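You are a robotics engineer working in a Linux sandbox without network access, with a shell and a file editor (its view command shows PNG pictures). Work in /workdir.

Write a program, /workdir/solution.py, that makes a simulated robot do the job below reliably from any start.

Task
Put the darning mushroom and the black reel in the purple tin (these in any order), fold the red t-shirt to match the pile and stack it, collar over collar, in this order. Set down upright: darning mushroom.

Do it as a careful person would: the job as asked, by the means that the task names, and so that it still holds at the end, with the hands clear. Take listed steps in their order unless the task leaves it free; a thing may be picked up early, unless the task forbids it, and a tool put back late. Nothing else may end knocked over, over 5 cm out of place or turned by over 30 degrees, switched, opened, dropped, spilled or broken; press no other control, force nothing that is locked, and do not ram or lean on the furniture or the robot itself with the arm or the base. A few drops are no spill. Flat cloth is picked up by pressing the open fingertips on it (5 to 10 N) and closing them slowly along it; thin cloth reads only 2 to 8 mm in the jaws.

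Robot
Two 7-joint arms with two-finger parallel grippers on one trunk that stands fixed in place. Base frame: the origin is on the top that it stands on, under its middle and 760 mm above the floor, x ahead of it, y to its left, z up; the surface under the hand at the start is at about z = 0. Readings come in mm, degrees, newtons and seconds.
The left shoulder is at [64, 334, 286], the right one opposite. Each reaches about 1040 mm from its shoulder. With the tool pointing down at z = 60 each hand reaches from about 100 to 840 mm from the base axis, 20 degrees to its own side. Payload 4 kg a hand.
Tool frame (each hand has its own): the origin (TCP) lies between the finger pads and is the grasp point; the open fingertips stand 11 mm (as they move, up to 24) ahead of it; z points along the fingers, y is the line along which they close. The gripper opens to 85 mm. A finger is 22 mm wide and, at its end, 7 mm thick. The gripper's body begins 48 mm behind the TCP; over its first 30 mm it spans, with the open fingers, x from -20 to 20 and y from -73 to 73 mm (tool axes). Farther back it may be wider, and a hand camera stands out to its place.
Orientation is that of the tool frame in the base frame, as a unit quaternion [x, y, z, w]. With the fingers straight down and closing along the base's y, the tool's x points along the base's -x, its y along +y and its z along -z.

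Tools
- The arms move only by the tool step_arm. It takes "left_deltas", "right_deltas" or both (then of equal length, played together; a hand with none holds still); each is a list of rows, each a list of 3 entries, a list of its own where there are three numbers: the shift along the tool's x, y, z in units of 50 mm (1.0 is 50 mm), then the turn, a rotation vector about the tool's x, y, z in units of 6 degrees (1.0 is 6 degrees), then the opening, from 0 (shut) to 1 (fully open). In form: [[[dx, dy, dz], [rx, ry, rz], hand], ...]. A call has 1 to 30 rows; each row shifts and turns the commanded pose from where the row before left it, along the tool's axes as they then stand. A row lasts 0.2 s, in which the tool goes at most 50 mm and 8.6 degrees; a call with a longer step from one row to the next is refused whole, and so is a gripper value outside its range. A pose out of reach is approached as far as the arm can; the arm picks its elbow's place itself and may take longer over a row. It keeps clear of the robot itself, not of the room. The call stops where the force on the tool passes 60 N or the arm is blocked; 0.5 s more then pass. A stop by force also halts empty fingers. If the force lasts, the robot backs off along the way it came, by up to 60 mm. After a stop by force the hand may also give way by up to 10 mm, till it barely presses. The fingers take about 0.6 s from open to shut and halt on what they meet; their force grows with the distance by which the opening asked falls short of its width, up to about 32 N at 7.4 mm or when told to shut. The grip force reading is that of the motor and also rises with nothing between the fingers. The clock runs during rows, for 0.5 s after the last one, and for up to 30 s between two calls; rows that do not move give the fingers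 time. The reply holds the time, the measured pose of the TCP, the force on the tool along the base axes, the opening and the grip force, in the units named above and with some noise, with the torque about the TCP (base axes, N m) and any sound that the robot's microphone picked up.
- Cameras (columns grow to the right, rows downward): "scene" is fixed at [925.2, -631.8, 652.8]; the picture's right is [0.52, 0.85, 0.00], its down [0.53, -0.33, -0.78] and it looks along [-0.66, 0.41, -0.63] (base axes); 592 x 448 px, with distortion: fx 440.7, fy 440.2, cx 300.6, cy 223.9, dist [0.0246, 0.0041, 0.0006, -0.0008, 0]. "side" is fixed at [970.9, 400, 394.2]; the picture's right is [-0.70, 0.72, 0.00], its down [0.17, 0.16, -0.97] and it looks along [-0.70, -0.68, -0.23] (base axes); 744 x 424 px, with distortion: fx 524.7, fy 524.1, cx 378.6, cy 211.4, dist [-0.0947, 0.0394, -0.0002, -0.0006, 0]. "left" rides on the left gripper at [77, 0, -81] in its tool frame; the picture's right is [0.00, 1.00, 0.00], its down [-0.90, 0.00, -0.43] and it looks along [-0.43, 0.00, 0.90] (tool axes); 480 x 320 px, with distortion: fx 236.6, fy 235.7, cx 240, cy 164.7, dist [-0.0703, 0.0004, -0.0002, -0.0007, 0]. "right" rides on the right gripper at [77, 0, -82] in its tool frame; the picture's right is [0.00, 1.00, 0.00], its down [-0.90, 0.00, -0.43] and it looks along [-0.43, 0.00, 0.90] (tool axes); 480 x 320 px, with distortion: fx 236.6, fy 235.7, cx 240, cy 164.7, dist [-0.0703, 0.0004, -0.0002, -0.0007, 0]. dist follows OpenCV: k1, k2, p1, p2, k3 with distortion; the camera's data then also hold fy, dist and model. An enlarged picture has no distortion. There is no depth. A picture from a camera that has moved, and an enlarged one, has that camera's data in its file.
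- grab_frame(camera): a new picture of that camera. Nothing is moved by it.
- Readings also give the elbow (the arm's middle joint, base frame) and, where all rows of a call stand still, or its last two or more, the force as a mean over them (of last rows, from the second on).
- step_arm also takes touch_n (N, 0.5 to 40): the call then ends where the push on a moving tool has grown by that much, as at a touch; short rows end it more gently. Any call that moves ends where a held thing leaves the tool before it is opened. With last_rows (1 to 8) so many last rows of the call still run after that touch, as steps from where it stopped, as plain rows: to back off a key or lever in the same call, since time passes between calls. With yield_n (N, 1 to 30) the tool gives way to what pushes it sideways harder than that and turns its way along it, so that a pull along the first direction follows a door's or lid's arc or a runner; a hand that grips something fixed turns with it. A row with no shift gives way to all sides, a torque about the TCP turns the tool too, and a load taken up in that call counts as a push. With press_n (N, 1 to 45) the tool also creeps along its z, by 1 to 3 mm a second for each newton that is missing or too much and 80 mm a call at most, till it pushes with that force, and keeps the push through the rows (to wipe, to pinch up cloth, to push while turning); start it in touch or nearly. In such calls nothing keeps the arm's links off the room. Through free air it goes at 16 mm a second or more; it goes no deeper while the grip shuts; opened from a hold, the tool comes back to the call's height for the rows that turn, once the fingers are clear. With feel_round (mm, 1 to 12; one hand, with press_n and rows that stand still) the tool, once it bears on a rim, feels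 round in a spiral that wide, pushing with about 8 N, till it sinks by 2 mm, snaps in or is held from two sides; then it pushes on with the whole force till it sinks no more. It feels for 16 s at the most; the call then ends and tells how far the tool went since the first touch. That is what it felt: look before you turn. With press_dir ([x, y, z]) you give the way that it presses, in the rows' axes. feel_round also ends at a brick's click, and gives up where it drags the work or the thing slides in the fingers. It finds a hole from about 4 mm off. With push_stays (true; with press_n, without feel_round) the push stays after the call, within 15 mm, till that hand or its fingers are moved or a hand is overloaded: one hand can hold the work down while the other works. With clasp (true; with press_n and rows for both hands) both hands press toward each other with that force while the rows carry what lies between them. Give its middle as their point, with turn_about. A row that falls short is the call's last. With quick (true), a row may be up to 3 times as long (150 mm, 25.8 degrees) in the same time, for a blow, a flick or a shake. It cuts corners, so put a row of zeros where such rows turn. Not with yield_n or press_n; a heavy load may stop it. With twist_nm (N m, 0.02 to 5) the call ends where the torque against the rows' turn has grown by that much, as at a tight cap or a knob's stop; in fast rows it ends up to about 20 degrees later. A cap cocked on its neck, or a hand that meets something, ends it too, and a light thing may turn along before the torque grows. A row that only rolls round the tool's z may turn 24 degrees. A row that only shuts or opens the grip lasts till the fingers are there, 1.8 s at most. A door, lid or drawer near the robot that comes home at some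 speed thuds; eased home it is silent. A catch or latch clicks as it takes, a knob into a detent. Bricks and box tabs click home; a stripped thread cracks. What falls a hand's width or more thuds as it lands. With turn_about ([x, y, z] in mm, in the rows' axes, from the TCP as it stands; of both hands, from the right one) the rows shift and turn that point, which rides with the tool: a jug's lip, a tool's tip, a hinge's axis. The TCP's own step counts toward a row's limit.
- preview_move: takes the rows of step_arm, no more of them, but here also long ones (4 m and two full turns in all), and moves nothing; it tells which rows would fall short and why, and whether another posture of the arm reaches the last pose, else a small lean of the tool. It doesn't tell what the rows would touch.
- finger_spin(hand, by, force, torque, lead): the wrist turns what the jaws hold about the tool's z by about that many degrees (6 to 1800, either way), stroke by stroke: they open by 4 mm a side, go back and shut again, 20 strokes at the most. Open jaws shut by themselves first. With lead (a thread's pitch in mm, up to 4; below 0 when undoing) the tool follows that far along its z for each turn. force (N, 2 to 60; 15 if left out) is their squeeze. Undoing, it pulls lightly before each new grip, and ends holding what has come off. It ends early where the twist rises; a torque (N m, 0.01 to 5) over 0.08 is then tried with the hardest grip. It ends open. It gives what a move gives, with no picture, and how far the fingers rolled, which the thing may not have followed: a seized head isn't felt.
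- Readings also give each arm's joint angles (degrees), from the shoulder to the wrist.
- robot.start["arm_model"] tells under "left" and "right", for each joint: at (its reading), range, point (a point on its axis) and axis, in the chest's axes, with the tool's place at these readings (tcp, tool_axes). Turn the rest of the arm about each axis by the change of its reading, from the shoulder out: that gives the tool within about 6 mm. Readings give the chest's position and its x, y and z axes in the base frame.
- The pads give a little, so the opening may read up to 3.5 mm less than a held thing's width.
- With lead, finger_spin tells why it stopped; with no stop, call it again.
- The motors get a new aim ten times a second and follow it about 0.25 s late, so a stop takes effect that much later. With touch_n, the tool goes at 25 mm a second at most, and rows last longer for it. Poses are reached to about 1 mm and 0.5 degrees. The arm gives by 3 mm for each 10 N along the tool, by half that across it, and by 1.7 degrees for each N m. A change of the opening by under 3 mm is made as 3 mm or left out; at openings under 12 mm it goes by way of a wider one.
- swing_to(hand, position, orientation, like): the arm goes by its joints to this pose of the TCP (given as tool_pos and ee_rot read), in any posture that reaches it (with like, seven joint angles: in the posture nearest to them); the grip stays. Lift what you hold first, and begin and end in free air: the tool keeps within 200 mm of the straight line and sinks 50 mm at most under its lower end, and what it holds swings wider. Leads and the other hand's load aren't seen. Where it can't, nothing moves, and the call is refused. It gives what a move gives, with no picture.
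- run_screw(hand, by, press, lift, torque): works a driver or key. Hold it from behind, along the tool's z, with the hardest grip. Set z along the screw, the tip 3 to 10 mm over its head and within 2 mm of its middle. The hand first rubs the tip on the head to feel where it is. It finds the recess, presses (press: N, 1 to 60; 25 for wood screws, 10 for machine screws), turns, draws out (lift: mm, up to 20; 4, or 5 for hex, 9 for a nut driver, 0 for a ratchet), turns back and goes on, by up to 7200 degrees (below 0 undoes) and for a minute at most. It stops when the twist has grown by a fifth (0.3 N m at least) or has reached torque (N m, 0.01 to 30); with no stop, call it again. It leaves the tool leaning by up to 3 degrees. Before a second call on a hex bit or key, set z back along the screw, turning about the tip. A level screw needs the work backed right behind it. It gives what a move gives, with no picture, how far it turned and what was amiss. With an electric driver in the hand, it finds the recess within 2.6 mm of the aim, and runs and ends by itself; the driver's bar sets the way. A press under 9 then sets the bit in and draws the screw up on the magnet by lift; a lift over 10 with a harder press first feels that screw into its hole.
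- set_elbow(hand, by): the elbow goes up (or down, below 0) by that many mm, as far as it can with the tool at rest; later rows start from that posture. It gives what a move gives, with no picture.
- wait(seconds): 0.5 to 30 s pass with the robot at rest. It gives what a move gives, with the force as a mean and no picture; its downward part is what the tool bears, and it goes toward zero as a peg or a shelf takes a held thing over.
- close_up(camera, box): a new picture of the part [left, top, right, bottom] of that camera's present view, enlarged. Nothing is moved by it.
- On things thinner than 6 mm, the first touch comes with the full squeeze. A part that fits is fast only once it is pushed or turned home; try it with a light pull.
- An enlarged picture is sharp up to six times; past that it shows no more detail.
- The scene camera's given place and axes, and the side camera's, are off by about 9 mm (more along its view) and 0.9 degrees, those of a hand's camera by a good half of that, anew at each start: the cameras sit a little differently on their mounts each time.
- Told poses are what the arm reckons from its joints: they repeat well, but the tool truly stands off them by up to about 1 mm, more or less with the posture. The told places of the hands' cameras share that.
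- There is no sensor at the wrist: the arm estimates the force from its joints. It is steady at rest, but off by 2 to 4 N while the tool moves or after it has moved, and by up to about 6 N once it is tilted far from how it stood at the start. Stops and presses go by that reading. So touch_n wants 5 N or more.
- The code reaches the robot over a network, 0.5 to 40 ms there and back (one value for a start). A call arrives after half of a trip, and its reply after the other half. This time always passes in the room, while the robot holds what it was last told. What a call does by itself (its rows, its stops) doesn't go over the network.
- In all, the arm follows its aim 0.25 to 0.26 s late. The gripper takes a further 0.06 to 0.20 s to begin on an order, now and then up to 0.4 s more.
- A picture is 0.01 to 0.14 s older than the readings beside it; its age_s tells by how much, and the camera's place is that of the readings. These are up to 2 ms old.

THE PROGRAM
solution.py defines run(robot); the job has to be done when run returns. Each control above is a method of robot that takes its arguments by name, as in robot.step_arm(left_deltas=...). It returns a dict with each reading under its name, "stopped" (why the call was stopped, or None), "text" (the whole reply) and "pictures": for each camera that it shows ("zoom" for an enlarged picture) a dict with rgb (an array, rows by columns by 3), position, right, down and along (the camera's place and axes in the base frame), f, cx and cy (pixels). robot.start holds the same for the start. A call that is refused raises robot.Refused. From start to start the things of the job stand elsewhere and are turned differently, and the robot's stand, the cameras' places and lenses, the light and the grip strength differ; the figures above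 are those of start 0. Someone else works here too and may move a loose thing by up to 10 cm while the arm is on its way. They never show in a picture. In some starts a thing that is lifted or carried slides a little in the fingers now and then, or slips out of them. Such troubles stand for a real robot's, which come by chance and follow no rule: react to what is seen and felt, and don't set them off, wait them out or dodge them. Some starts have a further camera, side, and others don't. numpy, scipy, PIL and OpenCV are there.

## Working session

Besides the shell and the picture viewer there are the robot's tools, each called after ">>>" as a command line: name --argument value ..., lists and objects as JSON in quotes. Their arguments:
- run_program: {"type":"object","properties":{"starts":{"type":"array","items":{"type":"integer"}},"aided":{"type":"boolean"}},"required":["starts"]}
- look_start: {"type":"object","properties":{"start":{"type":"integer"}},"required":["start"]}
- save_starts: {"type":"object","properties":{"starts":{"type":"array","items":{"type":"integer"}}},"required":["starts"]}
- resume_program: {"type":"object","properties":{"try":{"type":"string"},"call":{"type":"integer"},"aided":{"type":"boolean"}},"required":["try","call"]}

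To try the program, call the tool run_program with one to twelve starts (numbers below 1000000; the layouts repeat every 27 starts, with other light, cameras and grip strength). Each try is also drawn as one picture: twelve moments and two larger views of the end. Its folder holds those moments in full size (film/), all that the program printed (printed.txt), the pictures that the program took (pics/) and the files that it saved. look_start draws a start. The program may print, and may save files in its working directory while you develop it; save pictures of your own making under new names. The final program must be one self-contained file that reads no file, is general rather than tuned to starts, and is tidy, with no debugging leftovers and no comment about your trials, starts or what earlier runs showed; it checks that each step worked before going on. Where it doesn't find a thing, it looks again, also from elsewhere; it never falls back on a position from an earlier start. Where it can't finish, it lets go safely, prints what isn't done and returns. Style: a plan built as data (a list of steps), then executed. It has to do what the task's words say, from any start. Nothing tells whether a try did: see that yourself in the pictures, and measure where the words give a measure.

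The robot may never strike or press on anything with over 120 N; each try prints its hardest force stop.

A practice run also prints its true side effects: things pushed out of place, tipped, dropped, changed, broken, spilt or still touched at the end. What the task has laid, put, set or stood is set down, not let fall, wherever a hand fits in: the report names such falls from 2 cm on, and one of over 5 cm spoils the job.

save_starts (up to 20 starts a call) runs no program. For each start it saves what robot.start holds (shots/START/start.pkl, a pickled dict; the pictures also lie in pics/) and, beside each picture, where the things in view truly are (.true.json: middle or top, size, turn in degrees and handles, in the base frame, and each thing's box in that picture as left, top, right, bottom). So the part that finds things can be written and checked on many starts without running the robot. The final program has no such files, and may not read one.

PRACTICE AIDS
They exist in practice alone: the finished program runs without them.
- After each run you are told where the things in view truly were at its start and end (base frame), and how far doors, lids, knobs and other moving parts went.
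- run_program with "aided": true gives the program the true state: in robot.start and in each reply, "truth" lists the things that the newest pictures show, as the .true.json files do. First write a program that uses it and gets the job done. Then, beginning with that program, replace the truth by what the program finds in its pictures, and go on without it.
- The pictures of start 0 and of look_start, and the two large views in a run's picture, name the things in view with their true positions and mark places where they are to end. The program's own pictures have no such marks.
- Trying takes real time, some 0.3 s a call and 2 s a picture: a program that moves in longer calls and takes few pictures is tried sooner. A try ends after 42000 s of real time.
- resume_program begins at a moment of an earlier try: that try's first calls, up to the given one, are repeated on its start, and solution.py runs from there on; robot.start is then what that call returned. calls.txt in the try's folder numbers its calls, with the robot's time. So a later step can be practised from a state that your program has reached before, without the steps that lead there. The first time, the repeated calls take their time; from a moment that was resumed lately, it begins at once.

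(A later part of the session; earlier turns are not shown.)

View /workdir/view/a.png

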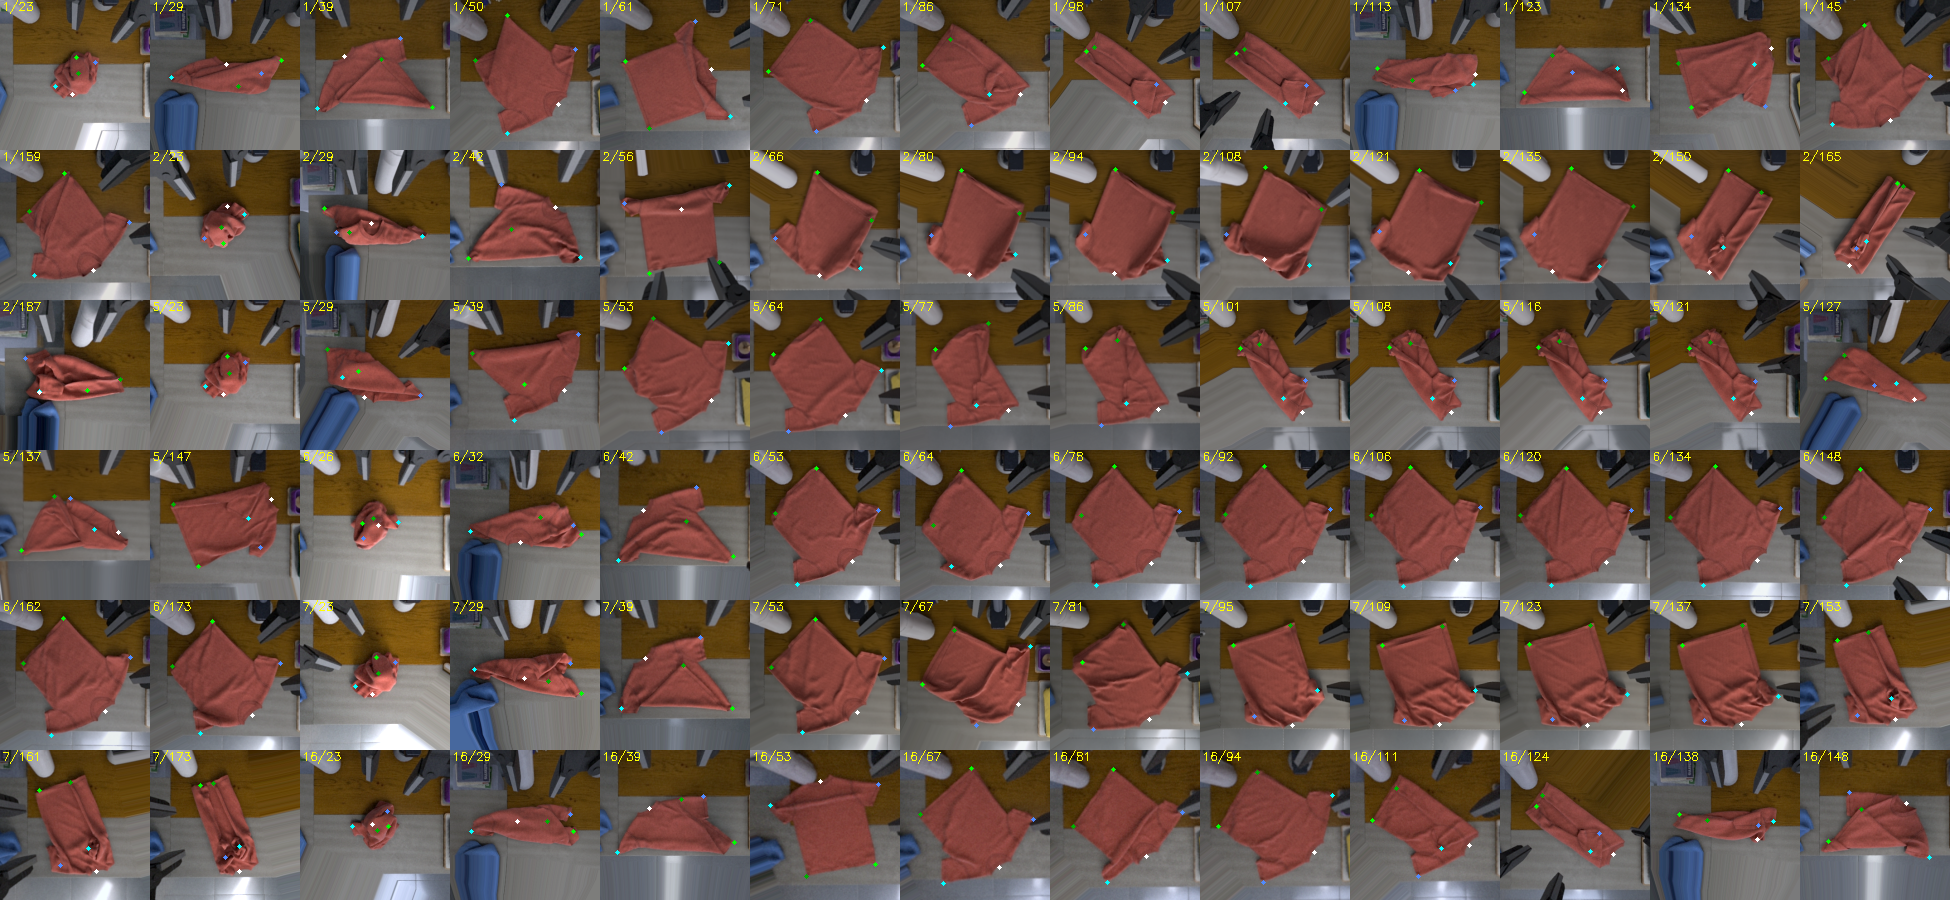

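```bash
cd /workdir; ls; wc -l src/*; cat build.sh; cat src/a_base.py src/b_arms.py
```

```text
__pycache__
build.sh
dev
mock
pics
runs
shots
solution.py
src
start0
view
  117 src/a_base.py
  365 src/b_arms.py
  270 src/c_sight.py
  150 src/d_shirt.py
  226 src/e_tin.py
   69 src/f_desk.py
  268 src/g_cloth.py
  258 src/h_spread.py
  146 src/i_fold.py
   76 src/j_job.py
 1945 total
#!/bin/sh
# usage: build.sh [extra dev files]; with no argument builds the plain program
cd /workdir; cat src/*.py "$@" > solution.py
"""Put the darning mushroom and the black reel in the purple tin, then fold the red t-shirt onto the pile.

Lengths are in mm and angles in degrees, in the robot's base frame. A hand's pose is the vector
(x, y, z, yaw, tilt_x, tilt_y, opening): the place of its shut fingertips, the heading of its camera
side, and the lean of its fingers from straight down.
"""
import itertools
import re
from contextlib import suppress
from dataclasses import dataclass, replace

import cv2
import numpy as np
from scipy import ndimage, optimize
from scipy.spatial.transform import Rotation

HANDS = ("left", "right")
YAW, TILT, GAP = 3, slice(4, 6), 6
OPEN = 85.0


class Trouble(Exception):
    """A step did not go as planned."""


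class Shortfall(Trouble):
    """An arm did not get to where it was sent."""


class Untidy(Trouble):
    """The shirt does not lie as a step needs it or should have left it."""


# ---------------------------------------------------------------- geometry

def wrap(angle, period=360):
    return (angle + period / 2) % period - period / 2


def norm(v):
    return np.linalg.norm(v, axis=-1)


def unit(v):
    v = np.asarray(v, float)
    return v / np.maximum(norm(v), 1e-9)[..., None]


def dot(a, b):
    return np.sum(a * b, axis=-1)


def heading(v):
    return np.degrees(np.arctan2(v[..., 1], v[..., 0]))


def toward(angle):
    return np.stack([np.cos(np.radians(angle)), np.sin(np.radians(angle))], -1)


def left_of(v):
    return np.stack([-v[..., 1], v[..., 0]], -1)


def over(value, scale):
    """A penalty that is zero up to 0 and reaches one at the scale."""
    return (np.maximum(value, 0) / scale) ** 2


@dataclass
class Frame:
    """A place and a direction on the table; origin and axis may also be arrays of many."""
    origin: np.ndarray
    axis: np.ndarray

    def at(self, along, across=0.0):
        return self.origin + along * self.axis + across * left_of(self.axis)

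    def turned(self, vector):
        return vector[0] * self.axis + vector[1] * left_of(self.axis)

    def local(self, points):
        offset = points - self.origin
        return np.stack([dot(offset, self.axis), dot(offset, left_of(self.axis))], -1)


class Sheet:
    """A square raster on a level plane, with rows along x and columns along y."""

    def __init__(self, centre, half, step):
        self.corner, self.step = np.asarray(centre[:2], float) - half, step
        ticks = np.arange(0, 2 * half + step, step)
        self.points = self.corner + np.stack(np.meshgrid(ticks, ticks, indexing="ij"), -1)

    def read(self, image, points):
        index = np.rint((points - self.corner) / self.step).astype(int).clip(0, len(image) - 1)
        return image[index[..., 0], index[..., 1]]

    def fill(self, polygon):
        image = np.zeros(self.points.shape[:2], np.uint8)
        corners = (np.asarray(polygon) - self.corner)[:, ::-1] / self.step
        return cv2.fillPoly(image, [np.rint(corners * 16).astype(np.int32)], 1, shift=4) > 0

    def distance(self, mask):
        """Distance from the mask, negative inside it."""
        def depth(m):
            return cv2.distanceTransform(m.astype(np.uint8), cv2.DIST_L2, 5).clip(0, 1e4)
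        return (depth(~mask) - depth(mask) + np.where(mask, 0.5, -0.5)) * self.step

    def outline(self, mask):
        contours = cv2.findContours(mask.astype(np.uint8), cv2.RETR_EXTERNAL, cv2.CHAIN_APPROX_NONE)[0]
        return self.corner + self.step * max(contours, key=len)[:, 0, ::-1]

    def area(self, mask):
        return mask.sum() * self.step ** 2


# ---------------------------------------------------------------- the arms

UPPER_ARM, FOREARM, WRIST_TO_TCP, FINGERTIP = 421.0, 314.0, 310.0, 24.0
HAND_BALLS = np.array([
    (0, 0, 5, 16), (0, 0, -28, 26), (0, 42, -60, 28), (0, -42, -60, 28), (0, 0, -100, 42), (80, 0, -92, 25),
    (-50, 0, -112, 20), (56, 26, -152, 26), (56, -26, -152, 26), (0, 0, -155, 46), (0, 0, -210, 46),
    (0, 0, -260, 50), (0, 0, -310, 58)], float)
FOREARM_BALLS = np.array([(0.22, 52), (0.48, 58), (0.74, 68), (1.0, 80)])
UPPER_BALLS = np.array([(0.0, 60), (0.27, 60), (0.52, 66), (0.76, 72)])
RADII = np.r_[HAND_BALLS[:, 3], FOREARM_BALLS[:, 1], UPPER_BALLS[:, 1]]
TILT_CHANGES = np.array([t for t in itertools.product(np.arange(-77.0, 78, 7), repeat=2) if np.hypot(*t) < 80])
FEASIBLE, TRANSIT_HEIGHT, CLUTTER_HEIGHT = 6.0, 180.0, 70.0


def other_hand(hand):
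    return HANDS[hand == "left"]


def tool_axes(yaw, tilts):
    tilts = np.atleast_2d(tilts)
    lean = Rotation.from_rotvec(np.c_[tilts[:, 1], -tilts[:, 0], np.zeros(len(tilts))], degrees=True)
    c, s = toward(yaw)
    return lean.as_matrix() @ np.array([[c, s, 0], [s, -c, 0], [0, 0, -1]])


def axes_of(pose):
    return tool_axes(pose[YAW], pose[TILT])[0]


def tcp_of(pose):
    return pose[:3] - FINGERTIP * axes_of(pose)[:, 2]


def finger_length(gap):
    """How far the fingertips stand ahead of the TCP at this opening."""
    return FINGERTIP - 57 * (1 - np.sqrt(1 - ((gap / 2 - 5) / 57) ** 2))


def moved(pose, by=(0.0, 0.0), up=0.0, gap=None):
    return np.r_[pose[:2] + by, pose[2] + up, pose[3:6], pose[GAP] if gap is None else gap]


@dataclass
class Aim:
    """Where a hand has to be; the planner picks a tilt near the liked one, out of `tilts` if these are given."""
    point: np.ndarray
    yaw: float
    gap: float = 0.0
    liked: tuple = (0.0, 0.0)
    tilts: np.ndarray = None
    extra: np.ndarray = 0.0

    def pose(self, tilts, index):
        return np.r_[self.point if self.point.ndim == 1 else self.point[index], self.yaw, tilts[index], self.gap]


class Planner:
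    """Rates and chooses hand poses by the reach of the arms and by the room around them."""

    def __init__(self, start):
        self.shoulder = {}
        for hand in HANDS:
            joints = np.array(start["arm_model"][hand]["point"]) + start["chest position"]
            self.shoulder[hand] = np.r_[joints[0, :2], joints[1, 2]]
        self.columns = [(s[:2], 50.0, s[2] + 50) for s in self.shoulder.values()]
        self.columns += [(np.zeros(2), 60.0, 135.0), (np.zeros(2), 25.0, 1500.0)]
        self.heights = lambda points: CLUTTER_HEIGHT
        self.radii, self.levels = np.arange(10.0, 1300, 10), np.arange(0.0, 601, 50)
        radial = np.c_[np.arange(-45.0, 71, 5), np.zeros(24)]
        spots = np.stack(np.meshgrid(self.radii, [0.0], self.levels, indexing="ij"), -1)[:, 0, :, None]
        strain = self.posture(np.r_[0, 0, self.shoulder["left"][2]], spots, tool_axes(0, radial), 0)[0]
        self.reach_table = (strain + (radial[:, 0] / 50) ** 2).min(-1)

    @staticmethod
    def posture(shoulder, point, axes, yaw):
        """Strain, elbow and wrist of an arm that holds its elbow up."""
        fingers = axes[..., 2]
        wrist = point - (FINGERTIP + WRIST_TO_TCP) * fingers
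        span = wrist - shoulder
        length, radius = norm(span), norm(span[..., :2])
        out = unit(span * [1, 1, 0])
        reach = length.clip(120, UPPER_ARM + FOREARM - 1)
        rise = np.arctan2(span[..., 2], radius) + np.arccos(
            (UPPER_ARM ** 2 + reach ** 2 - FOREARM ** 2) / (2 * UPPER_ARM * reach))
        elbow = shoulder + UPPER_ARM * (np.cos(rise)[..., None] * out + np.sin(rise)[..., None] * [0, 0, 1])
        forearm = unit(wrist - elbow)
        hinge = unit(np.cross(forearm, fingers))
        bend = np.degrees(np.arccos(dot(forearm, fingers).clip(-1, 1)))
        swing = np.degrees(np.arccos(dot(hinge, np.cross([0, 0, 1], out)).clip(-1, 1)))
        roll = np.degrees(np.arctan2(dot(axes[..., 0], hinge), dot(axes[..., 0], np.cross(fingers, hinge))))
        turn = yaw - heading(span)
        roll = np.abs(turn + wrap(roll - turn))
        strain = (over(length - 680, 22) + over(length - 716, 4) + over(305 - length, 25) + over(200 - radius, 80)
                  + over(bend - 100, 8) + over(30 - bend, 12) + over(swing - 50, 25) + over(roll - 140, 13))
        return strain, elbow, wrist

    def joints(self, hand, pose):
        """Rough joint angles of the posture in which the planner expects an arm to hold this pose."""
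        shoulder, axes, sign = self.shoulder[hand], axes_of(pose), -1 if hand == "left" else 1
        _, elbow, wrist = self.posture(shoulder, pose[:3], axes, pose[YAW])
        links = unit([(0, 0, 1), elbow - shoulder, wrist - elbow, axes[:, 2]])
        lift, elbow_bend, wrist_bend = np.degrees(np.arccos(dot(links[1:], links[:-1])))
        plane, lift = heading(wrist - shoulder), lift * np.sign((elbow - shoulder)[:2] @ (wrist - shoulder)[:2])
        return [sign * plane, lift, 0, elbow_bend, 0, wrist_bend, sign * np.clip(pose[YAW] - plane, -170, 170)]

    def reach(self, hand, points, z):
        """A quick rating of many places for one hand, whose arm has to pass the pole and the other arm's foot."""
        shoulder, column = self.shoulder[hand][:2], self.reach_table[:, np.abs(self.levels - z).argmin()]
        span = points - shoulder
        nearest = shoulder + span * (dot(-shoulder, span) / dot(span, span)).clip(0, 1)[..., None]
        return (np.interp(norm(span), self.radii, column) + over(125 - norm(nearest), 25)
                + over(260 - norm(points - self.shoulder[other_hand(hand)][:2]), 50))

    def reach_of_either(self, points):
        return np.minimum(*(self.reach(hand, points, 0) for hand in HANDS))

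    def reach_of_both(self, left, right, z=0):
        """A quick rating of many pairs of places, which also keeps the arms from crossing."""
        from_left, from_right = (unit((left + right) / 2 - self.shoulder[hand][:2]) for hand in HANDS)
        crossing = np.abs(wrap(heading(left - right) - heading(from_right - from_left)))
        return self.reach("left", left, z) + self.reach("right", right, z) + over(crossing - 35, 28)

    def bearing(self, hand, point):
        return heading(np.asarray(point)[:2] - self.shoulder[hand][:2])

    def options(self, hand, aim):
        """Tilts for an aim, with the balls that make up the arm and the cost of each."""
        tilts = aim.liked + TILT_CHANGES if aim.tilts is None else np.atleast_2d(aim.tilts)
        axes, shoulder = tool_axes(aim.yaw, tilts), self.shoulder[hand]
        cost, elbow, wrist = self.posture(shoulder, aim.point, axes, aim.yaw)
        balls = np.concatenate([
            aim.point[..., None, :] + (HAND_BALLS[:, :3] - [0, 0, FINGERTIP]) @ axes.transpose(0, 2, 1),
            wrist[:, None] + FOREARM_BALLS[:, :1] * (elbow - wrist)[:, None],
            shoulder + UPPER_BALLS[:, :1] * (elbow - shoulder)[:, None]], 1)
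        for centre, radius, top in self.columns:
            part = slice(-len(UPPER_BALLS) if np.allclose(centre, shoulder[:2]) else None)
            room = np.hypot((norm(balls[:, part, :2] - centre) - radius).clip(0), (balls[:, part, 2] - top).clip(0))
            cost = cost + over(30 - (room - RADII[part]).min(1), 10)
        part = slice(2, len(HAND_BALLS) + 2)
        cost = cost + over(10 - (balls[:, part, 2] - RADII[part] - self.heights(balls[:, part, :2])).min(1), 6)
        return tilts, balls, cost + aim.extra + (norm(tilts - aim.liked) / 50) ** 2 + over(norm(tilts) - 78, 3)

    @staticmethod
    def clash(balls, others, margin=42):
        squares = dot(balls, balls)[..., None] + dot(others, others) - 2 * balls @ others.T
        room = np.sqrt(squares.clip(0)) - RADII[:, None] - RADII
        return over(margin - room.min((1, 2)), margin / 3.2)

    def balls(self, hand, pose):
        return self.options(hand, Aim(pose[:3], pose[YAW], tilts=pose[TILT]))[1][0]

    def fit(self, aims, standing=None):
        """Poses for the aimed hands and their cost, with any other hand standing where it is."""
        options = {hand: self.options(hand, aim) for hand, aim in aims.items()}
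        pick = {hand: option[2].argmin() for hand, option in options.items()}
        balls = {hand: self.balls(hand, pose) for hand, pose in (standing or {}).items() if hand not in aims}
        balls.update({hand: options[hand][1][pick[hand]] for hand in aims})
        clash = self.clash(balls["left"][None], balls["right"])[0] if len(balls) == 2 else 0.0
        for weight in (0.03, 0.2, 1.0) if clash > 0.05 else ():
            for hand, (_, shapes, cost) in options.items():
                clashes = self.clash(shapes, balls[other_hand(hand)])
                pick[hand] = (cost + weight * clashes).argmin()
                balls[hand], clash = shapes[pick[hand]], clashes[pick[hand]]
        poses = {hand: aim.pose(options[hand][0], pick[hand]) for hand, aim in aims.items()}
        return poses, clash + sum(options[hand][2][pick[hand]] for hand in aims)

    def raised(self, hand, pose):
        """The pose lifted into free air."""
        if pose[2] >= TRANSIT_HEIGHT:
            return pose
        return self.fit({hand: Aim(np.r_[pose[:2], TRANSIT_HEIGHT], pose[YAW], pose[GAP], pose[TILT])})[0][hand]

    def ease(self, start, waypoints):
        """The way with poses put in whose tilts keep the arms in reach and apart."""
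        way = []
        for end in waypoints:
            change = {hand: pose - start[hand] for hand, pose in end.items()}
            count = 2 + int(max(max(norm(d[:3]) / 110, abs(d[YAW]) / 45) for d in change.values()))
            for share in np.arange(1, count) / count:
                midway = {hand: start[hand] + share * d for hand, d in change.items()}
                way.append(self.fit({h: Aim(p[:3], p[YAW], p[GAP], p[TILT]) for h, p in midway.items()}, start)[0])
            way.append(end)
            start = {**start, **end}
        return way

    def rests(self, hand, gap):
        """Raised poses ahead of a hand's own shoulder."""
        return [self.fit({hand: Aim(np.r_[self.shoulder[hand][:2] + radius * toward(angle), 420], angle, gap)})[0][hand]
                for angle in np.arange(-45.0, 46, 15) for radius in (380, 500)]

    def aside(self, hand, pose, others, sight=None):
        """The nearest pose that keeps a hand from the other arm's poses and from a camera's lines of sight."""
        poses = [self.raised(hand, pose)] + self.rests(hand, pose[GAP])
        balls = np.array([self.balls(hand, rest) for rest in poses])
        cost = norm(np.array(poses)[:, :3] - pose[:3]) / 500
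        cost += 4 * np.max([self.clash(balls, self.balls(other_hand(hand), other), 80) for other in others], 0)
        if sight is not None:
            room = norm(balls[:, :, None] - sight) - RADII[:, None]
            cost += over(35 - room.min((1, 2)), 20)
        return poses[cost.argmin()]

    def routes(self, start, goal):
        """Lists of (hand, pose) that take the hands to the goal one at a time, those with most room first."""
        def crowding(legs):
            poses, worst = dict(start), 0.0
            for hand, pose in legs:
                other = self.balls(other_hand(hand), poses[other_hand(hand)])
                sweep = np.array([self.balls(hand, midway) for midway in np.linspace(poses[hand], pose, 6)[1:]])
                worst, poses[hand] = max(worst, self.clash(sweep, other).max()), pose
            return worst + 2 * len(legs)

        routes = [[(hand, goal[hand]) for hand in order] for order in itertools.permutations(goal)]
        for hand in goal:
            other = other_hand(hand)
            rests = self.rests(other, start[other][GAP])
            rest = self.aside(other, rests[len(rests) // 2], [start[hand], goal[hand]])
            routes.append([(other, rest), (hand, goal[hand]), (other, goal.get(other, start[other]))])
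        return sorted(routes, key=crowding)


class Arms:
    """Moves the hands through poses and tells when they do not get there."""

    def __init__(self, robot, planner):
        self.robot, self.planner, self.reply = robot, planner, robot.start
        self.pose = {}
        self.accept_measured()

    def measured(self, hand, near_yaw=None):
        axes = Rotation.from_quat(self.reply[hand + "_ee_rot"]).as_matrix()
        point = self.reply[hand + "_tool_pos"] + FINGERTIP * axes[:, 2]
        tilt = unit(axes[:2, 2]) * np.degrees(np.arccos(np.clip(-axes[2, 2], -1, 1)))
        yaw = -heading(axes[:, 0] @ tool_axes(0, tilt)[0])
        near_yaw = self.planner.bearing(hand, point) if near_yaw is None else near_yaw
        return np.r_[point, near_yaw + wrap(yaw - near_yaw), tilt, self.gap(hand)]

    def accept_measured(self):
        for hand in HANDS:
            old = self.pose.get(hand)
            pose = self.measured(hand, None if old is None else old[YAW])
            self.pose[hand] = pose if old is None else moved(pose, gap=old[GAP])

    def gap(self, hand):
        return float(self.reply[hand + "_finger_gap"])

    def force(self, hand):
        return np.array(self.reply[hand + "_ft_force"], float)

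    def now(self, hand):
        return moved(self.measured(hand, self.pose[hand][YAW]), gap=self.pose[hand][GAP])

    def commanded(self, hand):
        """The pose last sent, or the measured one if the hand is farther off than its load explains."""
        shift, turn = self.row(self.pose[hand], self.now(hand))
        astray = max(norm(shift), 1.5 * norm(turn)) > 2.5 + 0.4 * norm(self.force(hand))
        return self.now(hand) if astray else self.pose[hand]

    @staticmethod
    def row(before, after):
        axes = axes_of(before)
        return ((tcp_of(after) - tcp_of(before)) @ axes,
                Rotation.from_matrix(axes.T @ axes_of(after)).as_rotvec(degrees=True))

    def travel(self, goal, later=(), sight=None):
        """Goes through free air; a hand with no goal makes room for this and the later poses of the other."""
        if len(goal) == 1:
            (hand, pose), = goal.items()
            idle = other_hand(hand)
            rest = self.planner.aside(idle, self.pose[idle], [pose] + [poses[hand] for poses in later], sight)
            goal = goal if np.allclose(rest, self.pose[idle]) else {**goal, idle: rest}
        low = {hand: self.planner.raised(hand, self.pose[hand]) for hand in HANDS if self.pose[hand][2] < 140}
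        if low:
            with suppress(Shortfall):
                self.move(low)
        for legs in self.planner.routes(self.pose, {hand: self.planner.raised(hand, goal[hand]) for hand in goal}):
            if all(self.swing(hand, pose) or self.slide(hand, pose) for hand, pose in legs):
                break
        else:
            raise Shortfall("there is no free way for the arms")
        if not all(np.allclose(pose, self.pose[hand]) for hand, pose in goal.items()):
            self.move(goal)

    def swing(self, hand, pose):
        """Takes a hand to a pose by its joints; tells whether the arm found a way."""
        try:
            self.reply = self.robot.swing_to(
                hand=hand, position=tcp_of(pose).tolist(), like=list(map(float, self.planner.joints(hand, pose))),
                orientation=Rotation.from_matrix(axes_of(pose)).as_quat().tolist())
        except self.robot.Refused:
            return False
        self.pose[hand] = moved(pose, gap=self.pose[hand][GAP])
        if self.reply["stopped"]:
            self.accept_measured()
            raise Trouble(self.reply["stopped"])
        return True

    def slide(self, hand, pose):
        """Takes a hand to a pose in a straight line, if nothing of the robot is in the way; tells whether it did."""
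        way = self.planner.ease(self.pose, [{hand: pose}])
        return self.can_follow(way) and self.move(*way)

    def can_follow(self, waypoints):
        """Whether the arms, as they now stand, would get through these waypoints with a slight shortfall at most."""
        track = [waypoints[k] for k in np.unique(np.linspace(0, len(waypoints) - 1, 30).round().astype(int))]
        try:
            text = self.robot.preview_move(**self.deltas(track, limited=False))["text"]
        except self.robot.Refused:
            return True
        shortfalls = re.findall(r"row ([\d, ]+)\(.*?short by ([\d.]+) mm and ([\d.]+) degrees", text)
        return all(rows.count(",") < 3 and float(mm) < 12 and float(degrees) < 10 for rows, mm, degrees in shortfalls)

    def carry(self, waypoints, step=40.0):
        self.move(*self.planner.ease(self.pose, waypoints), step=step)

    def come_down(self, poses):
        """Lowers the hands slowly to these poses, or till they bear on something."""
        if not self.move(poses, step=5, touch_n=10) and len(poses) > 1:
            for hand in [hand for hand in poses if self.force(hand)[2] < 6]:
                self.move({hand: poses[hand]}, step=5, touch_n=10)

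    def shift(self, hands, by=(0.0, 0.0), up=0.0, gap=None, **options):
        return self.move({hand: moved(self.pose[hand], by, up, gap) for hand in hands}, **options)

    def rows(self, start, end, step, least):
        """Poses from start to end, so close together that each is one row."""
        count = least
        while True:
            leg = [{h: start[h] + (end[h] - start[h]) * k / count for h in start} for k in range(count + 1)]
            steps = [self.row(a[h], b[h]) for a, b in zip(leg, leg[1:]) for h in start]
            excess = max(max(norm(shift) / step, norm(turn) / 8.2) for shift, turn in steps)
            if excess <= 1:
                return leg[1:]
            count = max(count + 1, int(count * excess))

    def move(self, *waypoints, step=46.0, rows=1, **options):
        """Runs through waypoints ({hand: pose}); returns False if a touch that was asked for ended it."""
        hands = [hand for hand in HANDS if any(hand in waypoint for waypoint in waypoints)]
        track = [{hand: self.pose[hand] for hand in hands}]
        for waypoint in waypoints:
            track += self.rows(track[-1], {**track[-1], **waypoint}, step, rows)
        for part in np.array_split(np.array(track[1:]), -(-(len(track) - 1) // 30)):
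            self.reply = self.robot.step_arm(**self.deltas(part), **options)
            self.pose.update(part[-1])
            if self.reply["stopped"]:
                self.accept_measured()
                if "touch_n" in options:
                    return False
                raise Trouble(self.reply["stopped"])
            if max(norm(self.now(hand)[:3] - self.pose[hand][:3]) for hand in hands) > 25:
                self.accept_measured()
                raise Shortfall("a hand did not reach its pose")
        return True

    def deltas(self, track, limited=True):
        """The rows of a call that leads through these poses."""
        deltas = {}
        for hand in track[0]:
            poses = [self.commanded(hand)] + [poses[hand] for poses in track]
            deltas[hand + "_deltas"] = [
                [list(shift / max(50.0, limited * norm(shift) * 1.004)),
                 list(turn / max(6.0, limited * norm(turn) / 1.425)), float(np.clip(after[GAP] / OPEN, 0, 1))]
                for (shift, turn), after in zip(map(self.row, poses, poses[1:]), poses[1:])]
        return deltas
```

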